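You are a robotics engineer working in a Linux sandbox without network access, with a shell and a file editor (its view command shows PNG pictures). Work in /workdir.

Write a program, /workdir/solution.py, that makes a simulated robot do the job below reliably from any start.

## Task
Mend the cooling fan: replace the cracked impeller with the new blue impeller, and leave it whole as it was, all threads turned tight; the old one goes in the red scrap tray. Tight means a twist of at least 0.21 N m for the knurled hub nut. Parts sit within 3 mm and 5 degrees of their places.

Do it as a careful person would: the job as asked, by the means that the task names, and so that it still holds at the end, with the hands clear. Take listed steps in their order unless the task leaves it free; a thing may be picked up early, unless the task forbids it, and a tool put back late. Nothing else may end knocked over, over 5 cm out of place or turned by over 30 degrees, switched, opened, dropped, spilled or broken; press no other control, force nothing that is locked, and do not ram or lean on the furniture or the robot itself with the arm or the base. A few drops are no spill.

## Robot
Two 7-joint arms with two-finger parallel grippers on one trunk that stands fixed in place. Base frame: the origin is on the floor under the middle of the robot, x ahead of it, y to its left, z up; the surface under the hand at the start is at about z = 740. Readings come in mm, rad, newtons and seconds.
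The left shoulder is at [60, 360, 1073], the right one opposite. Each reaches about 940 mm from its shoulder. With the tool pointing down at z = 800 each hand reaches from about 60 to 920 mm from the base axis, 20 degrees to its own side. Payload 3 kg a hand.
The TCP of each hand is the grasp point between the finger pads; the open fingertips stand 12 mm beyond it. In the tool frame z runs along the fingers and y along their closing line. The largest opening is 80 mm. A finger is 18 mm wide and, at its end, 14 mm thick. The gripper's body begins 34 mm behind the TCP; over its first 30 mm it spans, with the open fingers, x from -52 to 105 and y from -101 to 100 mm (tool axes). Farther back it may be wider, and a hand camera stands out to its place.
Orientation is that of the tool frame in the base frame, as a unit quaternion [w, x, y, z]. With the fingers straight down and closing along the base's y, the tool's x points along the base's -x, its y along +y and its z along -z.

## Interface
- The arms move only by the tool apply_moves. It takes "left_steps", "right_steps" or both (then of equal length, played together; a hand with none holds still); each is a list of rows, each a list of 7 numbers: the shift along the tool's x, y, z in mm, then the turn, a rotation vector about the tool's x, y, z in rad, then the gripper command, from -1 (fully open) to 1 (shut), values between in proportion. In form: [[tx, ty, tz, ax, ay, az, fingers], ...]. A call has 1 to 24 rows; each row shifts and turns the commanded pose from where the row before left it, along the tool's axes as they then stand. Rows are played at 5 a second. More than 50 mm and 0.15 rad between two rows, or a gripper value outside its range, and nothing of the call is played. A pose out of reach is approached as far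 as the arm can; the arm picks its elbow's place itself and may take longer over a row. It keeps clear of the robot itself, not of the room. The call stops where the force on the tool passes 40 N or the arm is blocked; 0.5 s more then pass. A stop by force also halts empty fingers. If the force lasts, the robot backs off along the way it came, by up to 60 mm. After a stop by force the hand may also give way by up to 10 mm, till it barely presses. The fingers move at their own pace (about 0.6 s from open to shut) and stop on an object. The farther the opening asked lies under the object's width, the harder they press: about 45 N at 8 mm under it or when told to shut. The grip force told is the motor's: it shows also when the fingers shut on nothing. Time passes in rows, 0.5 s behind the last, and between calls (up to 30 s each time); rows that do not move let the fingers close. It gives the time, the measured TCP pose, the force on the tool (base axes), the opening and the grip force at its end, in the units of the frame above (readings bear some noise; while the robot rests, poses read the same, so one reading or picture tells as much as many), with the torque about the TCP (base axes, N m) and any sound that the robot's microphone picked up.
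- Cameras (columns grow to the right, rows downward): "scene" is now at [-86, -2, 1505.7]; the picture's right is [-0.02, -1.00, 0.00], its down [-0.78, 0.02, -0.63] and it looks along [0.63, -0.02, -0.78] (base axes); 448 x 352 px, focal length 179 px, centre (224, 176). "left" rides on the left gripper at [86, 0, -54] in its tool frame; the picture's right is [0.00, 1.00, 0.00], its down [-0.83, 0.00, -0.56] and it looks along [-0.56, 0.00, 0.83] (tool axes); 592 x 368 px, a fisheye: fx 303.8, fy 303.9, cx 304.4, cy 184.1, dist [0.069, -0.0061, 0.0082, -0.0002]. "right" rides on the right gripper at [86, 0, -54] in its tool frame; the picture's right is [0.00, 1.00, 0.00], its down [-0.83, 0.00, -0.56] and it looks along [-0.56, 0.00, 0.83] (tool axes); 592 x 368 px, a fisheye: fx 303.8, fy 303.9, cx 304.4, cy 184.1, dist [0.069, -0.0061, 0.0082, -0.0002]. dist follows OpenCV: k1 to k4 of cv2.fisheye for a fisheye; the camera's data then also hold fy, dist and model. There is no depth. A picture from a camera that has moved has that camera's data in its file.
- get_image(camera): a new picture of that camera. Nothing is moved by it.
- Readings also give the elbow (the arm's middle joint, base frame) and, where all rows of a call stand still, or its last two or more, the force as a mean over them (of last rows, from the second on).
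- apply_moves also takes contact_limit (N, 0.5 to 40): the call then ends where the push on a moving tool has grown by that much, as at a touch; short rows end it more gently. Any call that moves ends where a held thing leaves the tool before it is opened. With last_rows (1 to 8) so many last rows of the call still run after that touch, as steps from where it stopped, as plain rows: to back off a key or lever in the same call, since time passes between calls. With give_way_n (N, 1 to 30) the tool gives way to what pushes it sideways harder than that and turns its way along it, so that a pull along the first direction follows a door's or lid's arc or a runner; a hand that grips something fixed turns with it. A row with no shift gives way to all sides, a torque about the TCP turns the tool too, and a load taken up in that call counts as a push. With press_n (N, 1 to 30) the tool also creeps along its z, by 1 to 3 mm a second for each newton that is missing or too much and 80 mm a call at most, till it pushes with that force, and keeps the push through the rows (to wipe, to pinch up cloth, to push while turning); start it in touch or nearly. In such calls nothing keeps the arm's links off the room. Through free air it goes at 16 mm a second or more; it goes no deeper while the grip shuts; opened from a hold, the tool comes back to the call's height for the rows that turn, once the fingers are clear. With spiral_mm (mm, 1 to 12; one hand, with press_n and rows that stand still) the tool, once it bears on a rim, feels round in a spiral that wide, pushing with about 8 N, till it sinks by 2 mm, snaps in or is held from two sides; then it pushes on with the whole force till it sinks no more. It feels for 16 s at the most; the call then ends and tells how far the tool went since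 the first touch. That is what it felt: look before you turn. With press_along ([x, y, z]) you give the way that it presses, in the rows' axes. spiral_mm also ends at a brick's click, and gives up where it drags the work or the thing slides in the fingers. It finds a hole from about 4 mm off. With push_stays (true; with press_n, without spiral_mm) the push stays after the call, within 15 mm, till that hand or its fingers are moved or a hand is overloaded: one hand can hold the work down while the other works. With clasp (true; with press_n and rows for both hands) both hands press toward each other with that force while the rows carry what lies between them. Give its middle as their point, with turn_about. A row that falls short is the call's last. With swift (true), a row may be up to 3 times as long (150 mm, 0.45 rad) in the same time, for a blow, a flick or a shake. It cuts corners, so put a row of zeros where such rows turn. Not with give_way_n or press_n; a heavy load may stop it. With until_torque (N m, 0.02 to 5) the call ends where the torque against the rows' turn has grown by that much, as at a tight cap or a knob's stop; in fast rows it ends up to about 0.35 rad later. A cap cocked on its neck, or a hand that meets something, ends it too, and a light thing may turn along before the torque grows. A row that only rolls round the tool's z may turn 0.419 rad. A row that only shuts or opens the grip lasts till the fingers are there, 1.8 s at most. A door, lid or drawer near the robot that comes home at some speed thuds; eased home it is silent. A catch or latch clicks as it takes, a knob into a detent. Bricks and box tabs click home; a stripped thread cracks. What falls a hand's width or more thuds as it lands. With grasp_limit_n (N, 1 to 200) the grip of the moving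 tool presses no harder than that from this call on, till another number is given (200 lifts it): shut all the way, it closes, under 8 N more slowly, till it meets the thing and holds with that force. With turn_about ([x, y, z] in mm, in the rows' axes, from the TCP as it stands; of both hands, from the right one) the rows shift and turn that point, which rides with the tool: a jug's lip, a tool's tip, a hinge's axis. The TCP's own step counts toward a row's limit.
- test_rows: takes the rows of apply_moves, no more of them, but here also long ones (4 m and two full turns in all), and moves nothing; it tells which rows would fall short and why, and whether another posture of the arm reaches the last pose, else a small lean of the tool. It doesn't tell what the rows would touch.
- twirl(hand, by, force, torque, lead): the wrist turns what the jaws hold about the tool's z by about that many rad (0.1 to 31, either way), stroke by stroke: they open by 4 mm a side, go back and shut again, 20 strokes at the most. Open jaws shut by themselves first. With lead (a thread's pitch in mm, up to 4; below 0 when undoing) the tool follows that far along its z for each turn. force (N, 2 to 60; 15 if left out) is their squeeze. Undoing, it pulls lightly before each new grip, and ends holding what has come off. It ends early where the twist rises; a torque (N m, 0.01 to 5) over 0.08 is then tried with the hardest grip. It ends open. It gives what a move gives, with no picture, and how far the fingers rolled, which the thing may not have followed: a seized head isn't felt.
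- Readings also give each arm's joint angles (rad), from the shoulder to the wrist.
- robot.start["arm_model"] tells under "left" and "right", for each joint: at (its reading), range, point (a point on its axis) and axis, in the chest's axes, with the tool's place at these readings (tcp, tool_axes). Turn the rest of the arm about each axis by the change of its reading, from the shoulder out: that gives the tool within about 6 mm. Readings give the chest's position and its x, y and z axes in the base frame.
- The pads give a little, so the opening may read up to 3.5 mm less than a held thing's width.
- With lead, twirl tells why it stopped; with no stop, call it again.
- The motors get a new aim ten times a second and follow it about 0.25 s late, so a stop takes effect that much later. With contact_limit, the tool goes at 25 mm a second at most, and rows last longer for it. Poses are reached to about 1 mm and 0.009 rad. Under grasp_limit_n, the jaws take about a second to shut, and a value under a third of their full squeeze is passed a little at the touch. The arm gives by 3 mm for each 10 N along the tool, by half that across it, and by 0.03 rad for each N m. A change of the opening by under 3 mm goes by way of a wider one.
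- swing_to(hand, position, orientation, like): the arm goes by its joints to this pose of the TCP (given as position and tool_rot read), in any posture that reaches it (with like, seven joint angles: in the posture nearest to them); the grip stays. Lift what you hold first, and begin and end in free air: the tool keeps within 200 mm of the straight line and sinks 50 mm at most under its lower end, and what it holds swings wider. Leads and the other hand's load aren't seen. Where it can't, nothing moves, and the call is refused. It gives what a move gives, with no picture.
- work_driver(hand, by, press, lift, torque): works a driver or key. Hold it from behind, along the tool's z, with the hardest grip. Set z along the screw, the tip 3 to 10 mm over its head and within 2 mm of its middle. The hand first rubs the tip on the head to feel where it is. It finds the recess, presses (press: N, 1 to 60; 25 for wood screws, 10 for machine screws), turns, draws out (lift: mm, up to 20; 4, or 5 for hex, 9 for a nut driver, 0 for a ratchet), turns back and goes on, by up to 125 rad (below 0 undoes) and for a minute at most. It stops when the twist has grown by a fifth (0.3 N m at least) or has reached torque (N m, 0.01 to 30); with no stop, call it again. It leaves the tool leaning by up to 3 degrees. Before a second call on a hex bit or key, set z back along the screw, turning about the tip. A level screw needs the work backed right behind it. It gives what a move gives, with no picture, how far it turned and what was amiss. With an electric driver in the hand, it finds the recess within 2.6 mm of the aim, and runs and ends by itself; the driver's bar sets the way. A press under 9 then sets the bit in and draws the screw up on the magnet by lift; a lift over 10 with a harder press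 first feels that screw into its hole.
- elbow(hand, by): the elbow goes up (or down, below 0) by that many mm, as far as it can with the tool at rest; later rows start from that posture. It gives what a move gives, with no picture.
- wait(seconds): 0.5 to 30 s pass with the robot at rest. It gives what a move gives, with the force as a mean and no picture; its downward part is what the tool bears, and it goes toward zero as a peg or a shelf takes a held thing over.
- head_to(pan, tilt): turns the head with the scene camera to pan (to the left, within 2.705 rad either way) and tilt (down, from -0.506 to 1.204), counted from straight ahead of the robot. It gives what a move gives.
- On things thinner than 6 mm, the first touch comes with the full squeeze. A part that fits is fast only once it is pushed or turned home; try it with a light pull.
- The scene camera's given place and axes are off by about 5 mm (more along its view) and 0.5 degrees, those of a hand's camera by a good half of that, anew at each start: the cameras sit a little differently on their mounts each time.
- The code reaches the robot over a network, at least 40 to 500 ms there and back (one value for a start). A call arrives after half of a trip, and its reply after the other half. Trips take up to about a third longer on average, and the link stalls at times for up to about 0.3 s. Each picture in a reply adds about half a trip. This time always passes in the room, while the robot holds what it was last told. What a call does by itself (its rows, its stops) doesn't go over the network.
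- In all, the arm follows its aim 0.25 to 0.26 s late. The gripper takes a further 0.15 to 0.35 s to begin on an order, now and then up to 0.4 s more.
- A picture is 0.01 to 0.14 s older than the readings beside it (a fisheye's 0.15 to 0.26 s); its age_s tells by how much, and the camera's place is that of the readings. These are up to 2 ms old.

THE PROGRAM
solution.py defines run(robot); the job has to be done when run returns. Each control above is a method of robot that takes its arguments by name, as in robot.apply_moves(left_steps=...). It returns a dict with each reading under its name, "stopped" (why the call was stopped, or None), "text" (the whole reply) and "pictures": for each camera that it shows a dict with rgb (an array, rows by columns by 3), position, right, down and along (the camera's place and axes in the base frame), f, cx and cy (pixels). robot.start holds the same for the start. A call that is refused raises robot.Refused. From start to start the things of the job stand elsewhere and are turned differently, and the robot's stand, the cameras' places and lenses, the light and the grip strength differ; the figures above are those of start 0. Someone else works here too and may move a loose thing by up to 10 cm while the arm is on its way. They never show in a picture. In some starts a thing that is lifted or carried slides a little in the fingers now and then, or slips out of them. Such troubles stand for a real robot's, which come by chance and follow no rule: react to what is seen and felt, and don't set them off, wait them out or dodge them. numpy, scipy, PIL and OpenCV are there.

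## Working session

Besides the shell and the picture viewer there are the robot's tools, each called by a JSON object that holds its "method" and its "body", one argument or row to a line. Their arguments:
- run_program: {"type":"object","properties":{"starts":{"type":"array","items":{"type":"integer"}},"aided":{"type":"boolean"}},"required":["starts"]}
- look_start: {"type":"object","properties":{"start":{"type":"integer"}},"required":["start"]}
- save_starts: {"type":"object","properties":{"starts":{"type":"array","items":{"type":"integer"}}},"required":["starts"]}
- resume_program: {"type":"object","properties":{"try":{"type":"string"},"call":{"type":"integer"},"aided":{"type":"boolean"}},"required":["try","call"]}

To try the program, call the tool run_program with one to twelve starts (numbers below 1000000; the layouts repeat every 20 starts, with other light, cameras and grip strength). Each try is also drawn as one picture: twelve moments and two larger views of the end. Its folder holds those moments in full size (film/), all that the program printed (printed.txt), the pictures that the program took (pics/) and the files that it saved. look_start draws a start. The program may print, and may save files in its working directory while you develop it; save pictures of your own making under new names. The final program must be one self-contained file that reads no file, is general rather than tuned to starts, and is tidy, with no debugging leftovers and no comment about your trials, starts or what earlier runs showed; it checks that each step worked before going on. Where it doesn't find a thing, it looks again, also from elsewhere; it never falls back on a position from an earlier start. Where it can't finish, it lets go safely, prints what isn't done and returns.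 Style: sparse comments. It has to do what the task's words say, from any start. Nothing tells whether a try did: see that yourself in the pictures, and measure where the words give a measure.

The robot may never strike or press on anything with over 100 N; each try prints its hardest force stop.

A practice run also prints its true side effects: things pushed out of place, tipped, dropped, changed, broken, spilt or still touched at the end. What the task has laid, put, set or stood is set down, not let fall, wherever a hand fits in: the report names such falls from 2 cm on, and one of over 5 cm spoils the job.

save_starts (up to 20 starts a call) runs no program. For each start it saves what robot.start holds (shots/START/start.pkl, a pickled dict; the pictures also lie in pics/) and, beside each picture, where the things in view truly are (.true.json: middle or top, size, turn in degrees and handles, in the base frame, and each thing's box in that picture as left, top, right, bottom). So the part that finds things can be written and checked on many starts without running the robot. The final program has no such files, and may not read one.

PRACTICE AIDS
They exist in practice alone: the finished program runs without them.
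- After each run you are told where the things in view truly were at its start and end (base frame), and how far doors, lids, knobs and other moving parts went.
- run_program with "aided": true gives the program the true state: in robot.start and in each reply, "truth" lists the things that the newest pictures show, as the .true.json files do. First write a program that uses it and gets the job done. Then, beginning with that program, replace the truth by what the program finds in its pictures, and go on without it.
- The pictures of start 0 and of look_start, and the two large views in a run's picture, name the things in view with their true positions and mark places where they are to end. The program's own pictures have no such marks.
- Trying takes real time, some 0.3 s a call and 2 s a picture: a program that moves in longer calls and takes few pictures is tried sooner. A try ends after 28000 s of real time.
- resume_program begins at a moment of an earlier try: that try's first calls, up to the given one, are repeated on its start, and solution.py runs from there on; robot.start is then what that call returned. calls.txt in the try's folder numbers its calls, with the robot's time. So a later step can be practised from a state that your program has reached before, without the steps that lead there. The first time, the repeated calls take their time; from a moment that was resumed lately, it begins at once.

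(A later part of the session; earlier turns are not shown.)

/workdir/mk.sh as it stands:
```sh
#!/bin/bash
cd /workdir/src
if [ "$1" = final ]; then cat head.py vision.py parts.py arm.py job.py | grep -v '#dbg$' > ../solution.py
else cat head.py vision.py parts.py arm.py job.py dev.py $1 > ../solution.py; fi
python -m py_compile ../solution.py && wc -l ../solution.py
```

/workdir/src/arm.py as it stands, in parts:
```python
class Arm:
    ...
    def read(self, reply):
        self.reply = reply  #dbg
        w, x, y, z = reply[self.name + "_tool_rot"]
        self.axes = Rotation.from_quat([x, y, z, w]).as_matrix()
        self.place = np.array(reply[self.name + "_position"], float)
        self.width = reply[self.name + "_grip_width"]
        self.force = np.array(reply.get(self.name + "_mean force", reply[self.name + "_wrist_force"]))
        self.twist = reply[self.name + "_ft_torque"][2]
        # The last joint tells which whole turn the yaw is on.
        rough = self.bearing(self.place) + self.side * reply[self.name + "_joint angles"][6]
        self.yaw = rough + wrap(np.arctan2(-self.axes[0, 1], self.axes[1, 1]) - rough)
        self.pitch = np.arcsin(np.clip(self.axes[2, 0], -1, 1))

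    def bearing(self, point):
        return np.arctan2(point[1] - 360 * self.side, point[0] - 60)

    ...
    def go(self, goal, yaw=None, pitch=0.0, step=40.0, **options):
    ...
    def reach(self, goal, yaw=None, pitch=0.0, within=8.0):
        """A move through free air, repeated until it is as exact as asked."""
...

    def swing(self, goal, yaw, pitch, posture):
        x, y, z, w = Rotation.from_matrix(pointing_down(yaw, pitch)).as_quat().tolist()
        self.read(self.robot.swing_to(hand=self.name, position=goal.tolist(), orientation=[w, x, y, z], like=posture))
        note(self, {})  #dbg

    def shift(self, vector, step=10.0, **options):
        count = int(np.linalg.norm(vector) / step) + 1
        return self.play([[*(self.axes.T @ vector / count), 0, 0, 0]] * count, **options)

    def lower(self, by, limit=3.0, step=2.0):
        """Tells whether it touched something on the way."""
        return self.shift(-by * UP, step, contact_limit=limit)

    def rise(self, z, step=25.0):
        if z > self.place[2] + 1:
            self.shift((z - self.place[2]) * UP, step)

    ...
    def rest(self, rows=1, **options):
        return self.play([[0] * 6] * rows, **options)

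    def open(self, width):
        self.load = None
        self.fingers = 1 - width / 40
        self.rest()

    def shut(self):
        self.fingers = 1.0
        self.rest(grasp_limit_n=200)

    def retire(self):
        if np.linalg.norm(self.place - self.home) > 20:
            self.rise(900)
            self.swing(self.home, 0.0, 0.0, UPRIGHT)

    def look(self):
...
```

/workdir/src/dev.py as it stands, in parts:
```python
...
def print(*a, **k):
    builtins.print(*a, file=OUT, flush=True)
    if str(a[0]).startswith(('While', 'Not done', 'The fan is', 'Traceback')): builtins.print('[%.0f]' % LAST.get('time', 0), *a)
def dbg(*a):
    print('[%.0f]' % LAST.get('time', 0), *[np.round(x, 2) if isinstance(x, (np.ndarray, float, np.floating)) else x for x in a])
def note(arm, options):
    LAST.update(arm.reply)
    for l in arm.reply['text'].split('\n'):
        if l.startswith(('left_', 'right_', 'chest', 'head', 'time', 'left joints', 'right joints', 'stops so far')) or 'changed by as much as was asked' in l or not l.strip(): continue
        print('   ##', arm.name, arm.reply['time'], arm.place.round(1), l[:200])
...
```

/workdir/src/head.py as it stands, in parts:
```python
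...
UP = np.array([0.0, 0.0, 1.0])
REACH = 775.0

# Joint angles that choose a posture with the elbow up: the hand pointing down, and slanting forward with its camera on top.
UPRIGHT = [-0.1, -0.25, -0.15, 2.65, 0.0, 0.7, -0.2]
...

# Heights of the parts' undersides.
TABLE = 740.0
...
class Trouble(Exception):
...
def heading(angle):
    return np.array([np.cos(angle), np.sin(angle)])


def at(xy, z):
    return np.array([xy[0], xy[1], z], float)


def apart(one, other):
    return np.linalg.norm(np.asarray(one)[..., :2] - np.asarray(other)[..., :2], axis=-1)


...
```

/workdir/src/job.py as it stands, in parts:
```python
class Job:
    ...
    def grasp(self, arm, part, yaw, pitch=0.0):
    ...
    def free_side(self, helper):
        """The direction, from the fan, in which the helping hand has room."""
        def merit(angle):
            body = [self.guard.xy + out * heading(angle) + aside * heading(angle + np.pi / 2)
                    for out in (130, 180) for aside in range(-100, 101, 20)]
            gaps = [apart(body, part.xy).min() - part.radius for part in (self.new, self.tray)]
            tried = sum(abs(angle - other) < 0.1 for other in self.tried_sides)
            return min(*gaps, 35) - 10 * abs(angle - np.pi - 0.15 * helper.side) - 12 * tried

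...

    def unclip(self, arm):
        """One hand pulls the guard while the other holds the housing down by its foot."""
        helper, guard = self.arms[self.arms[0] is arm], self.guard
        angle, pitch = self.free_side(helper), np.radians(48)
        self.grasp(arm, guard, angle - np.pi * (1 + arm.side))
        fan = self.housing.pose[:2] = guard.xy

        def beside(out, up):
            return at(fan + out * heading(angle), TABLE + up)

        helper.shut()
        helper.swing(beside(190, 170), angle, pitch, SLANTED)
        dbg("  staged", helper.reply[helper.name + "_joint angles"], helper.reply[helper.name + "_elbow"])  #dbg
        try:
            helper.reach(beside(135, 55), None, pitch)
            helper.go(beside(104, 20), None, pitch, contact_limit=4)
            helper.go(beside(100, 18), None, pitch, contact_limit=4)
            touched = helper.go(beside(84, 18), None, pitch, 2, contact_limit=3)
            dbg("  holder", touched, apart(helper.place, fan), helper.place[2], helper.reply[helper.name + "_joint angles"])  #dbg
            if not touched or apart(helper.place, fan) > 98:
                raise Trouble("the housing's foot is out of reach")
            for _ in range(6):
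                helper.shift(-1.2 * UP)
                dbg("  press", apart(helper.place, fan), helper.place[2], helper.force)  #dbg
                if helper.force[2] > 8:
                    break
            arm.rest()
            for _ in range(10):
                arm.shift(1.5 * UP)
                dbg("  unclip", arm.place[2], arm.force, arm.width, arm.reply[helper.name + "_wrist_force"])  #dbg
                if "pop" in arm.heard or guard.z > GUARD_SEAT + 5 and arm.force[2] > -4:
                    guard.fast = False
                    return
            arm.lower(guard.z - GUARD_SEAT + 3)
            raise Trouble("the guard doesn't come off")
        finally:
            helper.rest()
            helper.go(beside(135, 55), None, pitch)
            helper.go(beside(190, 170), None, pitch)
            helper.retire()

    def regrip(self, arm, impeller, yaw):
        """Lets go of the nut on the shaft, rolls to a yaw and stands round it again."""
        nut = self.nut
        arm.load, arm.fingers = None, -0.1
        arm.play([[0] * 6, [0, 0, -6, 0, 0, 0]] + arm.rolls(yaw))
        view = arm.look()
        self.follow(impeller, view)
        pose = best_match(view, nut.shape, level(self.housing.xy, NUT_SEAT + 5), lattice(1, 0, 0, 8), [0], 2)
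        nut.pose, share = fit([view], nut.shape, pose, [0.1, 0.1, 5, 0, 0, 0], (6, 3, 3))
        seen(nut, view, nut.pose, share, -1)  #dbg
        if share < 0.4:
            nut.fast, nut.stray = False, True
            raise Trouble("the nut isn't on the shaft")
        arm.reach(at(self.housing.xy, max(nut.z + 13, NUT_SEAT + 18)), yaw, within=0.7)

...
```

{"method": "run_program", "body": {
  "starts": [0,1,7,8,11,13,14,19],
  "aided": true
}}

```text
start 0: the program ran to its end; ended at 32 s after 39 calls; force stops 1, the hardest at 40 N; side effects: none; picture: runs/038_start0/film.png
truly, at the start (base frame, mm): fan housing middle [479.0, 3.0, 770.0], turned -108.0 degrees; blue impeller middle [591.0, 336.0, 756.0], turned -85.0 degrees; knurled hub nut middle [479.0, 3.0, 795.0], turned -108.0 degrees; finger guard middle [479.0, 3.0, 808.0], turned -108.0 degrees; cracked impeller middle [479.0, 3.0, 772.0], turned -108.0 degrees; red scrap tray top [592.0, -272.0, 744.0], turned -99.0 degrees; red scrap tray middle [592.0, -272.0, 754.0], turned -99.0 degrees; leaflet middle [851.0, 12.0, 873.0], turned -80.0 degrees
truly, at the end (base frame, mm): fan housing middle [479.0, 3.0, 770.0], turned -108.0 degrees; blue impeller middle [591.0, 336.0, 756.0], turned -85.0 degrees; knurled hub nut middle [479.0, 3.0, 795.0], turned -108.0 degrees; finger guard middle [479.0, 3.0, 808.0], turned -108.0 degrees; cracked impeller middle [479.0, 3.0, 772.0], turned -108.0 degrees; red scrap tray top [592.0, -272.0, 744.0], turned -99.0 degrees; red scrap tray middle [592.0, -272.0, 754.0], turned -99.0 degrees; leaflet middle [851.0, 12.0, 873.0], turned -80.0 degrees

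start 1: the program ran to its end; ended at 31 s after 39 calls; force stops 2, the hardest at 40 N; side effects: none; picture: runs/038_start1/film.png
truly, at the start (base frame, mm): fan housing middle [540.0, 53.0, 770.0], turned -112.0 degrees; blue impeller middle [723.0, 278.0, 756.0], turned 86.0 degrees; knurled hub nut middle [540.0, 53.0, 795.0], turned -112.0 degrees; finger guard middle [540.0, 53.0, 808.0], turned -112.0 degrees; cracked impeller middle [540.0, 52.0, 772.0], turned -112.0 degrees; red scrap tray top [670.0, -254.0, 744.0], turned -91.0 degrees; red scrap tray middle [670.0, -254.0, 754.0], turned -91.0 degrees; leaflet middle [887.0, -74.0, 873.0], turned -90.0 degrees
truly, at the end (base frame, mm): fan housing middle [540.0, 52.0, 770.0], turned -112.0 degrees; blue impeller middle [723.0, 278.0, 756.0], turned 86.0 degrees; knurled hub nut middle [540.0, 52.0, 795.0], turned -112.0 degrees; finger guard middle [540.0, 52.0, 808.0], turned -112.0 degrees; cracked impeller middle [540.0, 52.0, 772.0], turned -112.0 degrees; red scrap tray top [670.0, -254.0, 744.0], turned -91.0 degrees; red scrap tray middle [670.0, -254.0, 754.0], turned -91.0 degrees; leaflet middle [887.0, -74.0, 873.0], turned -90.0 degrees

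start 7: the program ran to its end; ended at 24 s after 39 calls; force stops 1, the hardest at 40 N; side effects: none; picture: runs/038_start7/film.png
truly, at the start (base frame, mm): fan housing middle [617.0, -36.0, 770.0], turned -91.0 degrees; blue impeller middle [479.0, 182.0, 756.0], turned -78.0 degrees; knurled hub nut middle [617.0, -36.0, 795.0], turned -91.0 degrees; finger guard middle [617.0, -36.0, 808.0], turned -91.0 degrees; cracked impeller middle [617.0, -36.0, 772.0], turned -91.0 degrees; red scrap tray top [504.0, -273.0, 744.0], turned -99.0 degrees; red scrap tray middle [504.0, -273.0, 754.0], turned -99.0 degrees; leaflet middle [873.0, -66.0, 873.0], turned -84.0 degrees
truly, at the end (base frame, mm): fan housing middle [617.0, -36.0, 770.0], turned -91.0 degrees; blue impeller middle [479.0, 182.0, 756.0], turned -78.0 degrees; knurled hub nut middle [617.0, -36.0, 795.0], turned -91.0 degrees; finger guard middle [617.0, -36.0, 808.0], turned -91.0 degrees; cracked impeller middle [617.0, -36.0, 772.0], turned -91.0 degrees; red scrap tray top [504.0, -273.0, 744.0], turned -99.0 degrees; leaflet middle [873.0, -66.0, 873.0], turned -84.0 degrees; red scrap tray middle [504.0, -273.0, 754.0], turned -99.0 degrees

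start 8: the program ran to its end; ended at 25 s after 39 calls; force stops 0; side effects: none; picture: runs/038_start8/film.png
truly, at the start (base frame, mm): fan housing middle [499.0, 31.0, 770.0], turned -56.0 degrees; blue impeller middle [561.0, 265.0, 756.0], turned 178.0 degrees; knurled hub nut middle [499.0, 31.0, 795.0], turned -56.0 degrees; finger guard middle [499.0, 31.0, 808.0], turned -56.0 degrees; cracked impeller middle [499.0, 31.0, 772.0], turned -56.0 degrees; red scrap tray top [556.0, -217.0, 744.0], turned -102.0 degrees; red scrap tray middle [556.0, -217.0, 754.0], turned -102.0 degrees; leaflet middle [824.0, 77.0, 873.0], turned -88.0 degrees
truly, at the end (base frame, mm): fan housing middle [499.0, 31.0, 770.0], turned -56.0 degrees; blue impeller middle [561.0, 265.0, 756.0], turned 178.0 degrees; knurled hub nut middle [499.0, 31.0, 795.0], turned -56.0 degrees; finger guard middle [499.0, 31.0, 808.0], turned -56.0 degrees; cracked impeller middle [499.0, 31.0, 772.0], turned -56.0 degrees; red scrap tray top [556.0, -217.0, 744.0], turned -102.0 degrees; red scrap tray middle [556.0, -217.0, 754.0], turned -102.0 degrees; leaflet middle [824.0, 77.0, 873.0], turned -88.0 degrees

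start 11: the program ran to its end; ended at 33 s after 39 calls; force stops 2, the hardest at 40 N; side effects: none; picture: runs/038_start11/film.png
truly, at the start (base frame, mm): fan housing middle [572.0, -119.0, 770.0], turned -114.0 degrees; blue impeller middle [585.0, 125.0, 756.0], turned -147.0 degrees; knurled hub nut middle [572.0, -119.0, 795.0], turned -114.0 degrees; finger guard middle [572.0, -119.0, 808.0], turned -114.0 degrees; cracked impeller middle [572.0, -119.0, 772.0], turned -114.0 degrees; red scrap tray top [567.0, -378.0, 744.0], turned -99.0 degrees; red scrap tray middle [567.0, -378.0, 754.0], turned -99.0 degrees
truly, at the end (base frame, mm): fan housing middle [572.0, -119.0, 770.0], turned -114.0 degrees; blue impeller middle [585.0, 125.0, 756.0], turned -147.0 degrees; knurled hub nut middle [572.0, -119.0, 795.0], turned -114.0 degrees; finger guard middle [572.0, -119.0, 808.0], turned -114.0 degrees; cracked impeller middle [572.0, -119.0, 772.0], turned -114.0 degrees; red scrap tray top [567.0, -378.0, 744.0], turned -99.0 degrees; red scrap tray middle [567.0, -378.0, 754.0], turned -99.0 degrees; leaflet middle [947.0, -175.0, 873.0], turned -91.0 degrees

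start 13: the program ran to its end; ended at 28 s after 39 calls; force stops 0; side effects: none; picture: runs/038_start13/film.png
truly, at the start (base frame, mm): fan housing middle [612.0, -16.0, 770.0], turned -73.0 degrees; blue impeller middle [400.0, 93.0, 756.0], turned -13.0 degrees; knurled hub nut middle [612.0, -16.0, 795.0], turned -73.0 degrees; finger guard middle [612.0, -16.0, 808.0], turned -73.0 degrees; cracked impeller middle [612.0, -16.0, 772.0], turned -73.0 degrees; red scrap tray top [605.0, -283.0, 744.0], turned -65.0 degrees; red scrap tray middle [605.0, -283.0, 754.0], turned -65.0 degrees; leaflet middle [864.0, 5.0, 873.0], turned -93.0 degrees
truly, at the end (base frame, mm): fan housing middle [612.0, -16.0, 770.0], turned -73.0 degrees; blue impeller middle [400.0, 93.0, 756.0], turned -13.0 degrees; knurled hub nut middle [612.0, -16.0, 795.0], turned -73.0 degrees; finger guard middle [612.0, -16.0, 808.0], turned -73.0 degrees; cracked impeller middle [612.0, -16.0, 772.0], turned -73.0 degrees; red scrap tray top [605.0, -283.0, 744.0], turned -65.0 degrees; leaflet middle [864.0, 5.0, 873.0], turned -93.0 degrees; red scrap tray middle [605.0, -283.0, 754.0], turned -65.0 degrees

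start 14: the program ran to its end; ended at 23 s after 39 calls; force stops 2, the hardest at 40 N; side effects: none; picture: runs/038_start14/film.png
truly, at the start (base frame, mm): fan housing middle [747.0, -117.0, 770.0], turned -74.0 degrees; blue impeller middle [763.0, 113.0, 756.0], turned -180.0 degrees; knurled hub nut middle [747.0, -117.0, 795.0], turned -74.0 degrees; finger guard middle [747.0, -117.0, 808.0], turned -74.0 degrees; cracked impeller middle [748.0, -117.0, 772.0], turned -74.0 degrees; red scrap tray top [610.0, -348.0, 744.0], turned -86.0 degrees; red scrap tray middle [610.0, -348.0, 754.0], turned -86.0 degrees
truly, at the end (base frame, mm): fan housing middle [748.0, -117.0, 770.0], turned -74.0 degrees; blue impeller middle [763.0, 113.0, 756.0], turned -180.0 degrees; knurled hub nut middle [748.0, -117.0, 795.0], turned -74.0 degrees; finger guard middle [748.0, -117.0, 808.0], turned -74.0 degrees; cracked impeller middle [748.0, -117.0, 772.0], turned -74.0 degrees; red scrap tray top [610.0, -348.0, 744.0], turned -86.0 degrees; leaflet middle [1008.0, -101.0, 873.0], turned -88.0 degrees; red scrap tray middle [610.0, -348.0, 754.0], turned -86.0 degrees

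start 19: the program ran to its end; ended at 25 s after 39 calls; force stops 0; side effects: none; picture: runs/038_start19/film.png
truly, at the start (base frame, mm): fan housing middle [758.0, 94.0, 770.0], turned -72.0 degrees; blue impeller middle [685.0, 325.0, 756.0], turned 145.0 degrees; knurled hub nut middle [758.0, 94.0, 795.0], turned -72.0 degrees; finger guard middle [758.0, 94.0, 808.0], turned -72.0 degrees; cracked impeller middle [758.0, 94.0, 772.0], turned -72.0 degrees; red scrap tray top [732.0, -189.0, 744.0], turned -67.0 degrees; red scrap tray middle [732.0, -189.0, 754.0], turned -67.0 degrees
truly, at the end (base frame, mm): fan housing middle [758.0, 94.0, 770.0], turned -72.0 degrees; blue impeller middle [685.0, 325.0, 756.0], turned 145.0 degrees; knurled hub nut middle [758.0, 94.0, 795.0], turned -72.0 degrees; finger guard middle [758.0, 94.0, 808.0], turned -72.0 degrees; cracked impeller middle [758.0, 94.0, 772.0], turned -72.0 degrees; red scrap tray top [732.0, -189.0, 744.0], turned -67.0 degrees; leaflet middle [1007.0, 88.0, 873.0], turned -91.0 degrees; red scrap tray middle [732.0, -189.0, 754.0], turned -67.0 degrees
```

```bash
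cd /workdir && for s in 0 1 7 8 11 13 14 19; do echo == $s; cut -c1-200 runs/038_start$s/log.txt; done
```

```text
== 0
[479.   3.] right  195  10J   9J   9B  11J   8B  14B
[479.   3.] right  180   ok  11J  11J  12J   9J  19B
[479.   3.] right  165   ok   ok   ok   ok  12J   ok
   ## left 29.1 [479.6   4.7 822.7] stopped in row 1 (left hand): the force on the tool passed its limit at 40 N (the readings are from after the stop); the commanded pose is now the measured one
[479.   3.] right  150  11O   ok   ok   ok   ok   ok
== 1
[540.  53.] right  195   ok   ok   ok   ok   ok   ok
   ## left 18.4 [540.7  53.7 822.7] stopped in row 1 (left hand): the force on the tool passed its limit at 40 N (the readings are from after the stop); the commanded pose is now the measured one
[540.  53.] right  180   ok   ok   ok   ok   ok   ok
   ## left 23.7 [540.5  52.4 822.9] stopped in row 1 (left hand): the force on the tool passed its limit at 40 N (the readings are from after the stop); the commanded pose is now the measured one
[540.  53.] right  165   ok   ok   ok   ok   ok   ok
[540.  53.] right  150  11O  13O   ok  15O   ok   ok
== 7
[617. -36.] left  165   ok   ok   ok   ok   ok   ok
   ## right 16.0 [617.  -35.4 822.6] stopped in row 1 (right hand): the force on the tool passed its limit at 40 N (the readings are from after the stop); the commanded pose is now the measured one
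[617. -36.] left  180   ok   ok   ok   ok   ok   ok
[617. -36.] left  195   ok   ok   ok   ok   ok   ok
[617. -36.] left  210  11O  12O   ok  15O   ok   ok
== 8
[499.  31.] right  195  13J  11J   ok  12J   9J   ok
[499.  31.] right  180   ok   ok   ok  18B  11J   ok
[499.  31.] right  165   ok   ok   ok   ok   ok   ok
[499.  31.] right  150  11O   ok   ok   ok   ok   ok
== 11
[ 572. -119.] left  165   ok   ok   ok   ok   ok   ok
   ## right 19.1 [ 570.9 -118.6  822.7] stopped in row 1 (right hand): the force on the tool passed its limit at 40 N (the readings are from after the stop); the commanded pose is now the measured one
[ 572. -119.] left  180   ok   ok   ok   ok   ok   ok
   ## right 24.6 [ 570.3 -119.   823.1] stopped in row 1 (right hand): the force on the tool passed its limit at 40 N (the readings are from after the stop); the commanded pose is now the measured one
[ 572. -119.] left  195   ok   ok   ok   ok   ok   ok
[ 572. -119.] left  210  11O  12O   ok  15O   ok   ok
== 13
[612. -16.] left  165   ok   ok   ok   ok   ok   ok
[612. -16.] left  180   ok   ok   ok   ok   ok   ok
[612. -16.] left  195   ok   ok   ok   ok   ok   ok
[612. -16.] left  210  11O  12O   ok  15O   ok   ok
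== 14
[ 747. -117.] left  165   ok   ok   ok   ok   ok   ok
[ 747. -117.] left  180   ok   ok   ok   ok   ok   ok
   ## right 18.3 [ 746.  -117.1  822.7] stopped in row 1 (right hand): the force on the tool passed its limit at 40 N (the readings are from after the stop); the commanded pose is now the measured one
[ 747. -117.] left  195  15O   ok   ok   ok   ok   ok
   ## right 21.7 [ 746.4 -117.7  823.2] stopped in row 1 (right hand): the force on the tool passed its limit at 40 N (the readings are from after the stop); the commanded pose is now the measured one
[ 747. -117.] left  210  11O  12O   ok  14O   ok  16O
== 19
[758.  94.] right  195   ok   ok   ok   ok   ok   ok
[758.  94.] right  180   ok   ok   ok   ok   ok   ok
[758.  94.] right  165  15O   ok   ok   ok   ok   ok
[758.  94.] right  150  11O  12O   ok  14O   ok  16O
```

```bash
cd /workdir && python - <<'E'
import re
s=open('src/job.py').read()
a=s.index("    def unclip(self, arm):"); b=s.index("    def regrip(")
s=s[:a]+'''    def unclip(self, arm):
        """One hand pulls the guard while the other holds the housing down by its foot."""
        helper, guard = self.arms[self.arms[0] is arm], self.guard
        angle = self.free_side(helper)
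        self.grasp(arm, guard, angle - np.pi * (1 + arm.side))
        fan = self.housing.pose[:2] = guard.xy

        def beside(out, up, aside=0):
            place = at(fan + out * heading(angle) + (0, aside * helper.side), TABLE + up)
            return place, angle - np.pi * (1 + helper.side), np.radians(48)

        helper.shut()
        way = []
        try:
            for pose in (beside(170, 120, 200), beside(160, 70), beside(130, 55)):
                way.append(pose)
                helper.reach(*pose)
            for _ in range(4):
                helper.go(*beside(104, 20), contact_limit=4)
                helper.go(*beside(100, 17), contact_limit=4)
                touched = helper.go(*beside(84, 17), 2, contact_limit=3)
                dbg("  holder", touched, apart(helper.place, fan), helper.place[2], helper.joints)  #dbg
                if not touched or apart(helper.place, fan) > 99:
                    raise Trouble("the housing's foot is out of reach")
                arm.rest()
                arm.shift(13 * UP, 14)
                dbg("  unclip", arm.place[2], arm.force, arm.width, arm.heard)  #dbg
                if arm.force[2] > -4:
                    guard.fast = False
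                    return
                arm.lower(16, 7)
                helper.rest()
            raise Trouble("the guard doesn't come off")
        finally:
            helper.rest()
            for pose in way[::-1]:
                helper.go(*pose)
            helper.retire()

'''+s[b:]
s=s.replace("10 * abs(angle - np.pi - 0.15 * helper.side)","10 * abs(angle - np.pi - 0.26 * helper.side)")
open('src/job.py','w').write(s)
s=open('src/arm.py').read()
a=s.index("    def swing("); b=s.index("    def shift(")
s=s[:a]+s[b:]
s=s.replace('''            self.rise(900)
            self.swing(self.home, 0.0, 0.0, UPRIGHT)
''','''            self.rise(860)
            self.go(self.home, 0.0)
            dbg("  home", self.name, self.joints - ELBOW_UP)  #dbg
        if np.abs(self.joints - ELBOW_UP).max() > 0.7:
            self.read(self.robot.swing_to(hand=self.name, position=self.home.tolist(), orientation=[0, 0, 1, 0], like=ELBOW_UP))
            note(self, {})  #dbg
''')
s=s.replace('''        # The last joint tells which whole turn the yaw is on.
        rough = self.bearing(self.place) + self.side * reply[self.name + "_joint angles"][6]
''','''        self.joints = np.array(reply[self.name + "_joint angles"])
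        # The last joint tells which whole turn the yaw is on.
        rough = self.bearing(self.place) + self.side * self.joints[6]
''')
open('src/arm.py','w').write(s)
s=open('src/head.py').read()
a=s.index("# Joint angles that choose"); b=s.index("# Heights of")
s=s[:a]+"ELBOW_UP = [-0.1, -0.25, -0.15, 2.65, 0.0, 0.7, -0.2]\n\n"+s[b:]
s=s.replace("REACH = 775.0\n\nELBOW","REACH = 775.0\nELBOW")
open('src/head.py','w').write(s)
E
grep -n "rise(860)" -B3 -A8 src/arm.py; ./mk.sh final
```

```text
115-
116-    def retire(self):
117-        if np.linalg.norm(self.place - self.home) > 20:
118:            self.rise(860)
119-            self.go(self.home, 0.0)
120-            dbg("  home", self.name, self.joints - ELBOW_UP)  #dbg
121-        if np.abs(self.joints - ELBOW_UP).max() > 0.7:
122-            self.read(self.robot.swing_to(hand=self.name, position=self.home.tolist(), orientation=[0, 0, 1, 0], like=ELBOW_UP))
123-            note(self, {})  #dbg
124-
125-    def look(self):
126-        self.rest()
951 ../solution.py
```

```bash
cd /workdir && printf '\nGAUGE = True\n' > src/gauge.py && ./mk.sh gauge.py
```

```text
1038 ../solution.py
```

{"method": "run_program", "body": {
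  "starts": [20,21,27,28,29,31,32,33,34,37,38,39],
  "aided": true
}}

```text
start 20: the program ran to its end; ended at 920 s after 609 calls; force stops 0; side effects: none; picture: runs/039_start20/film.png
truly, at the start (base frame, mm): fan housing middle [479.0, 3.0, 770.0], turned -108.0 degrees; blue impeller middle [591.0, 336.0, 756.0], turned -85.0 degrees; knurled hub nut middle [479.0, 3.0, 795.0], turned -108.0 degrees; finger guard middle [479.0, 3.0, 808.0], turned -108.0 degrees; cracked impeller middle [479.0, 3.0, 772.0], turned -108.0 degrees; red scrap tray top [592.0, -272.0, 744.0], turned -99.0 degrees; red scrap tray middle [592.0, -272.0, 754.0], turned -99.0 degrees
truly, at the end (base frame, mm): fan housing middle [479.0, 4.0, 770.0], turned -108.0 degrees; blue impeller middle [479.0, 5.0, 772.0], turned -178.0 degrees; knurled hub nut middle [479.0, 4.0, 795.0], turned -91.0 degrees; finger guard middle [479.0, 4.0, 808.0], turned -106.0 degrees; cracked impeller middle [591.0, -270.0, 760.0], turned -131.0 degrees; red scrap tray top [592.0, -272.0, 744.0], turned -99.0 degrees; red scrap tray middle [592.0, -272.0, 754.0], turned -99.0 degrees
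[310] While trying to put the cracked impeller in the tray: the cracked impeller slipped out of the right hand
[418] While trying to put the cracked impeller in the tray: something is in the way under the cracked impeller
[457] While trying to put the cracked impeller in the tray: the cracked impeller slipped out of the right hand
[481] While trying to put the cracked impeller in the tray: the cracked impeller slipped out of the right hand
[792] While trying to clip the guard on: the guard slipped out of the left hand
[821] While trying to clip the guard on: the guard slipped out of the left hand
[920] The fan is mended.

start 21: the program ran to its end; ended at 567 s after 430 calls; force stops 0; side effects: none; picture: runs/039_start21/film.png
truly, at the start (base frame, mm): fan housing middle [540.0, 53.0, 770.0], turned -112.0 degrees; blue impeller middle [723.0, 278.0, 756.0], turned 86.0 degrees; knurled hub nut middle [540.0, 53.0, 795.0], turned -112.0 degrees; finger guard middle [540.0, 53.0, 808.0], turned -112.0 degrees; cracked impeller middle [540.0, 52.0, 772.0], turned -112.0 degrees; red scrap tray top [670.0, -254.0, 744.0], turned -91.0 degrees; red scrap tray middle [670.0, -254.0, 754.0], turned -91.0 degrees; leaflet middle [887.0, -74.0, 873.0], turned -90.0 degrees
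truly, at the end (base frame, mm): fan housing middle [522.0, 55.0, 770.0], turned -114.0 degrees; blue impeller middle [522.0, 55.0, 772.0], turned 100.0 degrees; knurled hub nut middle [522.0, 55.0, 795.0], turned -157.0 degrees; finger guard middle [522.0, 55.0, 808.0], turned -116.0 degrees; cracked impeller middle [678.0, -254.0, 760.0], turned -110.0 degrees; red scrap tray top [670.0, -254.0, 744.0], turned -91.0 degrees; red scrap tray middle [670.0, -254.0, 754.0], turned -91.0 degrees
[567] The fan is mended.

start 27: the program ran to its end; ended at 655 s after 449 calls; force stops 0; side effects: none; picture: runs/039_start27/film.png
truly, at the start (base frame, mm): fan housing middle [617.0, -36.0, 770.0], turned -91.0 degrees; blue impeller middle [479.0, 182.0, 756.0], turned -78.0 degrees; knurled hub nut middle [617.0, -36.0, 795.0], turned -91.0 degrees; finger guard middle [617.0, -36.0, 808.0], turned -91.0 degrees; cracked impeller middle [617.0, -36.0, 772.0], turned -91.0 degrees; red scrap tray top [504.0, -273.0, 744.0], turned -99.0 degrees; red scrap tray middle [504.0, -273.0, 754.0], turned -99.0 degrees; leaflet middle [873.0, -66.0, 873.0], turned -84.0 degrees
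truly, at the end (base frame, mm): fan housing middle [612.0, -40.0, 770.0], turned -91.0 degrees; blue impeller middle [612.0, -40.0, 772.0], turned -92.0 degrees; knurled hub nut middle [612.0, -40.0, 795.0], turned -62.0 degrees; finger guard middle [612.0, -40.0, 808.0], turned -93.0 degrees; cracked impeller middle [504.0, -273.0, 760.0], turned -89.0 degrees; red scrap tray top [504.0, -273.0, 744.0], turned -99.0 degrees; red scrap tray middle [504.0, -273.0, 754.0], turned -99.0 degrees
[339] While trying to put the blue impeller on the shaft: the blue impeller isn't under the hand
[655] The fan is mended.

start 28: the program ran to its end; ended at 536 s after 381 calls; force stops 0; side effects: none; picture: runs/039_start28/film.png
truly, at the start (base frame, mm): fan housing middle [499.0, 31.0, 770.0], turned -56.0 degrees; blue impeller middle [561.0, 265.0, 756.0], turned 178.0 degrees; knurled hub nut middle [499.0, 31.0, 795.0], turned -56.0 degrees; finger guard middle [499.0, 31.0, 808.0], turned -56.0 degrees; cracked impeller middle [499.0, 31.0, 772.0], turned -56.0 degrees; red scrap tray top [556.0, -217.0, 744.0], turned -102.0 degrees; red scrap tray middle [556.0, -217.0, 754.0], turned -102.0 degrees; leaflet middle [824.0, 77.0, 873.0], turned -88.0 degrees
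truly, at the end (base frame, mm): fan housing middle [491.0, 33.0, 770.0], turned -54.0 degrees; blue impeller middle [561.0, 265.0, 756.0], turned 178.0 degrees; knurled hub nut middle [436.0, 351.0, 747.0], turned -67.0 degrees; finger guard middle [364.0, 210.0, 758.0], turned -19.0 degrees; cracked impeller middle [356.0, -146.0, 756.0], turned -56.0 degrees; red scrap tray top [556.0, -217.0, 744.0], turned -102.0 degrees; red scrap tray middle [556.0, -217.0, 754.0], turned -102.0 degrees
[280] While trying to put the cracked impeller in the tray: something is in the way under the cracked impeller
[327] While trying to put the cracked impeller in the tray: something is in the way under the cracked impeller
[374] While trying to put the cracked impeller in the tray: something is in the way under the cracked impeller
[422] While trying to put the cracked impeller in the tray: something is in the way under the cracked impeller
[470] While trying to put the cracked impeller in the tray: something is in the way under the cracked impeller
[518] While trying to put the cracked impeller in the tray: something is in the way under the cracked impeller
[518] Not done: put the cracked impeller in the tray, put the blue impeller on the shaft, screw the hub nut tight, clip the guard on

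start 29: the program ran to its end; ended at 711 s after 502 calls; force stops 0; side effects: none; picture: runs/039_start29/film.png
truly, at the start (base frame, mm): fan housing middle [654.0, 33.0, 770.0], turned -109.0 degrees; blue impeller middle [583.0, 275.0, 756.0], turned -39.0 degrees; knurled hub nut middle [654.0, 33.0, 795.0], turned -109.0 degrees; finger guard middle [654.0, 33.0, 808.0], turned -109.0 degrees; cracked impeller middle [654.0, 33.0, 772.0], turned -109.0 degrees; red scrap tray top [547.0, -220.0, 744.0], turned -115.0 degrees; red scrap tray middle [547.0, -220.0, 754.0], turned -115.0 degrees; green parts bin middle [905.0, -440.0, 777.0], turned -87.0 degrees
truly, at the end (base frame, mm): fan housing middle [646.0, 37.0, 770.0], turned -113.0 degrees; blue impeller middle [646.0, 37.0, 772.0], turned -113.0 degrees; knurled hub nut middle [646.0, 37.0, 795.0], turned -139.0 degrees; finger guard middle [646.0, 37.0, 808.0], turned -113.0 degrees; cracked impeller middle [547.0, -220.0, 760.0], turned -102.0 degrees; red scrap tray top [547.0, -220.0, 744.0], turned -115.0 degrees; red scrap tray middle [547.0, -220.0, 754.0], turned -115.0 degrees
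[551] While trying to clip the guard on: the guard doesn't sit on the housing
[611] While trying to clip the guard on: the guard slipped out of the left hand
[711] The fan is mended.

start 31: the program ran to its end; ended at 607 s after 393 calls; force stops 0; side effects: none; picture: runs/039_start31/film.png
truly, at the start (base frame, mm): fan housing middle [572.0, -119.0, 770.0], turned -114.0 degrees; blue impeller middle [585.0, 125.0, 756.0], turned -147.0 degrees; knurled hub nut middle [572.0, -119.0, 795.0], turned -114.0 degrees; finger guard middle [572.0, -119.0, 808.0], turned -114.0 degrees; cracked impeller middle [572.0, -119.0, 772.0], turned -114.0 degrees; red scrap tray top [567.0, -378.0, 744.0], turned -99.0 degrees; red scrap tray middle [567.0, -378.0, 754.0], turned -99.0 degrees
truly, at the end (base frame, mm): fan housing middle [564.0, -120.0, 770.0], turned -115.0 degrees; blue impeller middle [564.0, -120.0, 772.0], turned 101.0 degrees; knurled hub nut middle [564.0, -120.0, 795.0], turned 13.0 degrees; finger guard middle [564.0, -120.0, 808.0], turned -115.0 degrees; cracked impeller middle [566.0, -377.0, 760.0], turned -112.0 degrees; red scrap tray top [567.0, -378.0, 744.0], turned -99.0 degrees; red scrap tray middle [567.0, -378.0, 754.0], turned -99.0 degrees
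[316] While trying to put the blue impeller on the shaft: the blue impeller isn't under the hand
[607] The fan is mended.

start 32: the program ran to its end; ended at 568 s after 391 calls; force stops 0; side effects: none; picture: runs/039_start32/film.png
truly, at the start (base frame, mm): fan housing middle [653.0, 37.0, 770.0], turned -70.0 degrees; blue impeller middle [636.0, 260.0, 756.0], turned 175.0 degrees; knurled hub nut middle [653.0, 37.0, 795.0], turned -70.0 degrees; finger guard middle [653.0, 37.0, 808.0], turned -70.0 degrees; cracked impeller middle [653.0, 37.0, 772.0], turned -70.0 degrees; red scrap tray top [636.0, -240.0, 744.0], turned -96.0 degrees; red scrap tray middle [636.0, -240.0, 754.0], turned -96.0 degrees; leaflet middle [894.0, -55.0, 873.0], turned -86.0 degrees
truly, at the end (base frame, mm): fan housing middle [645.0, 40.0, 770.0], turned -72.0 degrees; blue impeller middle [645.0, 40.0, 772.0], turned 72.0 degrees; knurled hub nut middle [645.0, 40.0, 795.0], turned 166.0 degrees; finger guard middle [645.0, 40.0, 808.0], turned -72.0 degrees; cracked impeller middle [619.0, -235.0, 760.0], turned -72.0 degrees; red scrap tray top [634.0, -240.0, 744.0], turned -96.0 degrees; red scrap tray middle [634.0, -240.0, 754.0], turned -96.0 degrees
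[568] The fan is mended.

start 33: the program ran to its end; ended at 615 s after 410 calls; force stops 0; side effects: none; picture: runs/039_start33/film.png
truly, at the start (base frame, mm): fan housing middle [612.0, -16.0, 770.0], turned -73.0 degrees; blue impeller middle [400.0, 93.0, 756.0], turned -13.0 degrees; knurled hub nut middle [612.0, -16.0, 795.0], turned -73.0 degrees; finger guard middle [612.0, -16.0, 808.0], turned -73.0 degrees; cracked impeller middle [612.0, -16.0, 772.0], turned -73.0 degrees; red scrap tray top [606.0, -282.0, 744.0], turned -65.0 degrees; red scrap tray middle [606.0, -282.0, 754.0], turned -65.0 degrees; leaflet middle [864.0, 5.0, 873.0], turned -93.0 degrees
truly, at the end (base frame, mm): fan housing middle [612.0, -21.0, 770.0], turned -74.0 degrees; blue impeller middle [612.0, -21.0, 772.0], turned -3.0 degrees; knurled hub nut middle [612.0, -21.0, 795.0], turned -41.0 degrees; finger guard middle [612.0, -21.0, 808.0], turned -75.0 degrees; cracked impeller middle [607.0, -282.0, 760.0], turned -71.0 degrees; red scrap tray top [606.0, -282.0, 744.0], turned -65.0 degrees; red scrap tray middle [606.0, -282.0, 754.0], turned -65.0 degrees
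[614] The fan is mended.

start 34: the program ran to its end; ended at 621 s after 421 calls; force stops 0; side effects: none; picture: runs/039_start34/film.png
truly, at the start (base frame, mm): fan housing middle [747.0, -117.0, 770.0], turned -74.0 degrees; blue impeller middle [764.0, 113.0, 756.0], turned 180.0 degrees; knurled hub nut middle [747.0, -117.0, 795.0], turned -74.0 degrees; finger guard middle [747.0, -117.0, 808.0], turned -74.0 degrees; cracked impeller middle [747.0, -117.0, 772.0], turned -74.0 degrees; red scrap tray top [610.0, -348.0, 744.0], turned -86.0 degrees; red scrap tray middle [610.0, -348.0, 754.0], turned -86.0 degrees
truly, at the end (base frame, mm): fan housing middle [740.0, -120.0, 770.0], turned -75.0 degrees; blue impeller middle [740.0, -121.0, 772.0], turned -147.0 degrees; knurled hub nut middle [740.0, -120.0, 795.0], turned -23.0 degrees; finger guard middle [740.0, -120.0, 808.0], turned -75.0 degrees; cracked impeller middle [608.0, -349.0, 760.0], turned -74.0 degrees; red scrap tray top [610.0, -348.0, 744.0], turned -86.0 degrees; red scrap tray middle [610.0, -348.0, 754.0], turned -86.0 degrees
[621] The fan is mended.

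start 37: the program ran to its end; ended at 721 s after 378 calls; force stops 0; side effects: none; picture: runs/039_start37/film.png
truly, at the start (base frame, mm): fan housing middle [568.0, -49.0, 770.0], turned -69.0 degrees; blue impeller middle [632.0, 222.0, 756.0], turned 30.0 degrees; knurled hub nut middle [568.0, -49.0, 795.0], turned -69.0 degrees; finger guard middle [568.0, -49.0, 808.0], turned -69.0 degrees; cracked impeller middle [568.0, -49.0, 772.0], turned -69.0 degrees; red scrap tray top [610.0, -277.0, 744.0], turned -91.0 degrees; red scrap tray middle [610.0, -277.0, 754.0], turned -91.0 degrees
truly, at the end (base frame, mm): fan housing middle [572.0, -53.0, 770.0], turned -70.0 degrees; blue impeller middle [572.0, -54.0, 772.0], turned -70.0 degrees; knurled hub nut middle [572.0, -53.0, 795.0], turned -10.0 degrees; finger guard middle [572.0, -53.0, 808.0], turned -70.0 degrees; cracked impeller middle [590.0, -276.0, 760.0], turned -69.0 degrees; red scrap tray top [608.0, -277.0, 744.0], turned -91.0 degrees; red scrap tray middle [608.0, -277.0, 754.0], turned -91.0 degrees
[721] The fan is mended.

start 38: the program ran to its end; ended at 661 s after 426 calls; force stops 0; side effects: none; picture: runs/039_start38/film.png
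truly, at the start (base frame, mm): fan housing middle [622.0, -94.0, 770.0], turned -73.0 degrees; blue impeller middle [563.0, 145.0, 756.0], turned 75.0 degrees; knurled hub nut middle [622.0, -94.0, 795.0], turned -73.0 degrees; finger guard middle [622.0, -94.0, 808.0], turned -73.0 degrees; cracked impeller middle [622.0, -94.0, 772.0], turned -73.0 degrees; red scrap tray top [625.0, -392.0, 744.0], turned -62.0 degrees; red scrap tray middle [625.0, -392.0, 754.0], turned -62.0 degrees
truly, at the end (base frame, mm): fan housing middle [616.0, -92.0, 770.0], turned -72.0 degrees; blue impeller middle [616.0, -92.0, 772.0], turned 71.0 degrees; knurled hub nut middle [616.0, -92.0, 795.0], turned -13.0 degrees; finger guard middle [616.0, -92.0, 808.0], turned -85.0 degrees; cracked impeller middle [625.0, -393.0, 760.0], turned -72.0 degrees; red scrap tray top [625.0, -392.0, 744.0], turned -62.0 degrees; red scrap tray middle [625.0, -392.0, 754.0], turned -62.0 degrees
[603] While trying to clip the guard on: the guard isn't under the hand
[661] The fan is mended.

start 39: the program ran to its end; ended at 702 s after 489 calls; force stops 0; side effects: none; picture: runs/039_start39/film.png
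truly, at the start (base frame, mm): fan housing middle [758.0, 94.0, 770.0], turned -72.0 degrees; blue impeller middle [685.0, 325.0, 756.0], turned 145.0 degrees; knurled hub nut middle [758.0, 94.0, 795.0], turned -72.0 degrees; finger guard middle [758.0, 94.0, 808.0], turned -72.0 degrees; cracked impeller middle [758.0, 94.0, 772.0], turned -72.0 degrees; red scrap tray top [732.0, -189.0, 744.0], turned -67.0 degrees; red scrap tray middle [732.0, -189.0, 754.0], turned -67.0 degrees
truly, at the end (base frame, mm): fan housing middle [755.0, 98.0, 770.0], turned -76.0 degrees; blue impeller middle [755.0, 98.0, 772.0], turned 139.0 degrees; knurled hub nut middle [755.0, 98.0, 795.0], turned -95.0 degrees; finger guard middle [755.0, 98.0, 808.0], turned -90.0 degrees; cracked impeller middle [734.0, -186.0, 760.0], turned -75.0 degrees; red scrap tray top [732.0, -189.0, 744.0], turned -67.0 degrees; red scrap tray middle [732.0, -189.0, 754.0], turned -67.0 degrees
[596] While trying to screw the hub nut tight: the nut isn't tight
[702] The fan is mended.
```

```bash
cd /workdir && grep -h "holder T\|holder F\|unclip 8\|  home" runs/039_*/log.txt | grep -v home | cut -c1-130; grep -h "  home" runs/039_*/log.txt | python -c "
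import sys,re,numpy as np
a=np.array([[float(x) for x in re.findall(r'-?\d+\.\d*',l.split('[')[2])] for l in sys.stdin]); print(np.abs(a).max(0), (np.abs(a).max(1)>0.7).sum(), len(a))"; for s in 28 32 37; do echo == $s; sed -n '/===== put the cracked/,/===== put the blue\|While/p' runs/039_start$s/log.txt | head -40| grep -i "tray\|put \|hold" | cut -c1-150; done
```

```text
[102]   holder True 94.5 757.4 [ 0.54  0.65  0.51  2.26 -1.7   1.06 -0.45]
[104]   unclip 837.9 [ 0.4 -0.5 -0.9] 34.9 heard: pop
[96]   holder True 94.3 757.2 [ 0.61  0.74  0.41  2.02 -1.65  1.   -0.6 ]
[98]   unclip 836.2 [-0.2  0.  -1. ] 35.2 heard: pop
[102]   holder True 93.25 757.9 [-0.03  0.86  0.75  2.13 -2.34  0.88 -0.83]
[104]   unclip 837.2 [-0.3  0.7 -1.3] 34.8 heard: pop
[99]   holder True 94.77 756.8 [ 0.59  0.69  0.47  2.15 -1.67  1.04 -0.51]
[100]   unclip 838.1 [ 0.5 -0.6 -0.3] 35.1 heard: pop
[93]   holder True 95.43 756.5 [ 0.18  0.97  0.72  1.85 -1.91  1.13 -0.8 ]
[94]   unclip 839.2 [ 0.2 -0.5 -1.3] 35.0 heard: pop
[592]   holder True 94.44 758.2 [ 0.08  0.94  0.75  1.97 -2.09  1.04 -0.82]
[593]   unclip 837.5 [-0.3  0.1 -0.8] 35.0 heard: pop
[100]   holder True 94.61 757.3 [ 0.34  1.    0.76  1.83 -1.88  1.23 -0.78]
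[101]   unclip 838.3 [-0.6  1.1 -0.7] 35.0 heard: pop
[99]   holder True 94.8 758.1 [ 0.21  0.96  0.69  1.84 -1.88  1.11 -0.8 ]
[101]   unclip 837.4 [ 0.1 -1.  -1.3] 35.4 heard: pop
[106]   holder True 94.53 757.9 [ 0.2   0.93  0.73  1.94 -1.84  1.21 -0.7 ]
[108]   unclip 838.2 [-0.8  0.2 -0.9] 34.9 heard: pop
[71]   holder True 94.63 757.0 [ 0.56  0.98  0.07  1.49 -2.02  0.32 -0.92]
[73]   unclip 838.1 [-0.4 -0.4 -1.7] 35.0 heard: pop
[130]   holder True 94.3 756.9 [ 0.6   0.75  0.37  1.98 -1.67  0.97 -0.62]
[132]   unclip 836.6 [-0.2  0.1 -0.8] 34.8 heard: pop
[109]   holder True 94.64 758.2 [ 0.33  1.01  0.71  1.74 -1.83  1.19 -0.8 ]
[111]   unclip 838.7 [-0.1 -1.1 -0.2] 35.1 heard: pop
[74]   holder True 93.48 758.8 [ 0.66  1.    0.05  1.44 -1.56  0.58 -1.04]
[76]   unclip 837.4 [ 0.5  0.  -1.3] 34.8 heard: pop
[1.42 0.6  1.43 0.05 0.94 0.39 0.74] 14 99
== 28
===== put the cracked impeller in the tray
      seen 31 find<pick tray 0.0 share 0.88 err [-0.5 -0.3  0. ] lean 0.0
      seen 34 check_hold<lift old 8.0 share 0.41 err [-0.4 -0.3  0.1] lean 1.0
      seen 34 check_hold<lift old 8.0 share 0.43 err [-0.4 -0.5 -0.2] lean 0.8
      seen 34 check_hold<lift old 8.0 share 0.41 err [-0.4 -0.3  0.1] lean 1.0
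[272]   hold cracked impeller [ 1.    0.03 34.59] [ 0.19 -0.75 17.03]
[275]   hold cracked impeller [ 1.    0.03 34.59] [ 0.19 -0.29 16.69]
      seen 35 check_hold<scrap_impeller tray 0.0 share 0.41 err [-0.1 -0.4  0. ] lean 0.0
      seen 35 check_hold<scrap_impeller tray 0.0 share 0.41 err [-0.1 -0.4  0. ] lean 0.0
      seen 35 check_hold<scrap_impeller tray 0.0 share 0.44 err [-50.2  10.7   0. ] lean 0.0
[280]   put cracked impeller 21.91
While trying to put the cracked impeller in the tray: something is in the way under the cracked impeller
===== put the cracked impeller in the tray
      seen 39 find<pick tray 0.0 share 0.41 err [-38.3   7.7   0. ] lean 0.0
      seen 39 find<pick tray 0.0 share 0.55 err [-1.1 -0.3  0. ] lean 0.0
      seen 40 find<pick tray 0.0 share 1.00 err [-0.4 -0.4  0. ] lean 0.0
      seen 43 check_hold<lift old 8.0 share 0.45 err [0.1 0.  0.1] lean 1.4
      seen 43 check_hold<lift old 8.0 share 0.45 err [0.1 0.  0.1] lean 1.4
      seen 43 check_hold<lift old 8.0 share 0.45 err [0.1 0.  0.1] lean 1.4
[319]   hold cracked impeller [-0.64  0.38 34.12] [ 0.64 -1.21 16.96]
      seen 44 check_hold<scrap_impeller old 8.0 share 0.42 err [ 0.5  0.3 -0.2] lean 1.6
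      seen 44 check_hold<scrap_impeller old 8.0 share 0.41 err [ 0.5  0.3 -0.2] lean 1.6
[322]   hold cracked impeller [-0.94  0.37 34.23] [ 0.2  -1.57 17.08]
      seen 44 check_hold<scrap_impeller tray 0.0 share 0.38 err [-0.1 -0.3  0. ] lean 0.0
      seen 44 check_hold<scrap_impeller tray 0.0 share 0.38 err [-0.1 -0.3  0. ] lean 0.0
      seen 44 check_hold<scrap_impeller tray 0.0 share 0.46 err [-70.1  15.2   0. ] lean 0.0
[327]   put cracked impeller 23.77
While trying to put the cracked impeller in the tray: something is in the way under the cracked impeller
===== put the cracked impeller in the tray
== 32
===== put the cracked impeller in the tray
      seen 32 find<pick tray 0.0 share 0.75 err [-1.2 -0.2  0. ] lean 0.0
      seen 32 find<pick tray 0.0 share 0.75 err [-1.2 -0.2  0. ] lean 0.0
      seen 35 check_hold<lift old 8.0 share 0.45 err [0.6 0.1 0.2] lean 1.5
      seen 35 check_hold<lift old 8.0 share 0.45 err [0.6 0.1 0.2] lean 1.5
      seen 35 check_hold<lift old 8.0 share 0.45 err [0.6 0.1 0.2] lean 1.5
[295]   hold cracked impeller [-0.36  0.12 33.43] [ 1.09 -1.06  2.35]
      seen 36 check_hold<scrap_impeller old 8.0 share 0.47 err [-0.3 -0.8  0.2] lean 1.1
      seen 36 check_hold<scrap_impeller old 8.0 share 0.46 err [-0.3 -0.8  0.2] lean 1.1
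      seen 36 check_hold<scrap_impeller old 8.0 share 0.47 err [-0.3 -0.8  0.2] lean 1.1
      seen 36 check_hold<scrap_impeller old 8.0 share 0.46 err [-0.3 -0.8  0.2] lean 1.1
[299]   hold cracked impeller [-0.32 -0.18 33.38] [ 0.28 -1.05  1.6 ]
      seen 36 check_hold<scrap_impeller tray 0.0 share 0.46 err [-0.6 -0.3  0. ] lean 0.0
      seen 36 check_hold<scrap_impeller tray 0.0 share 0.50 err [-25.4   2.4   0. ] lean 0.0
[306]   put cracked impeller 5.32
      seen 37 find<scrap_impeller tray 0.0 share 0.45 err [-23.3   2.6   0. ] lean 0.0
      seen 37 find<scrap_impeller tray 0.0 share 0.78 err [-1.1  0.3  0. ] lean 0.0
[312] state: housing [653, 41, 770] -70 t0; new [636, 260, 756] 175 t0; nut [447, -46, 747] 129 t0; guard [455, 146, 758] -35 t0; old [619, -235, 760]
===== put the blue impeller on the shaft
== 37
===== put the cracked impeller in the tray
      seen 32 find<pick tray 0.0 share 0.80 err [-0.1 -0.3  0. ] lean 0.0
      seen 35 check_hold<lift old 8.0 share 0.46 err [0.1 0.1 0.1] lean 0.3
      seen 35 check_hold<lift old 8.0 share 0.46 err [0.1 0.1 0.1] lean 0.3
      seen 35 check_hold<lift old 8.0 share 0.46 err [0.1 0.1 0.1] lean 0.3
      seen 35 check_hold<lift old 8.0 share 0.46 err [0.1 0.1 0.1] lean 0.3
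[371]   hold cracked impeller [-0.32 -0.24 32.78] [ 0.11 -0.27  3.58]
      seen 36 check_hold<scrap_impeller old 8.0 share 0.39 err [-0.2  0.1 -0.5] lean 0.8
      seen 36 check_hold<scrap_impeller old 8.0 share 0.39 err [ 0.1 -0.  -0.6] lean 0.8
      seen 36 check_hold<scrap_impeller old 8.0 share 0.39 err [-0.2  0.1 -0.5] lean 0.8
      seen 36 check_hold<scrap_impeller old 8.0 share 0.40 err [ 0.  -0.  -0.5] lean 1.0
[375]   hold cracked impeller [-0.77 -0.47 32.6 ] [-0.32 -0.97  2.91]
      seen 36 check_hold<scrap_impeller tray 0.0 share 0.46 err [ 0.4 -0.4  0. ] lean 0.0
      seen 36 check_hold<scrap_impeller tray 0.0 share 0.50 err [-19.  -0.   0.] lean 0.0
[384]   put cracked impeller 1.1
      seen 37 find<scrap_impeller tray 0.0 share 0.47 err [-15.1   0.4   0. ] lean 0.0
      seen 37 find<scrap_impeller tray 0.0 share 0.79 err [-0.8  0.1  0. ] lean 0.0
[392] state: housing [569, -50, 770] -68 t0; new [632, 222, 756] 30 t0; nut [349, 6, 747] 167 t0; guard [385, -180, 758] -104 t0; old [590, -276, 760]
===== put the blue impeller on the shaft
```

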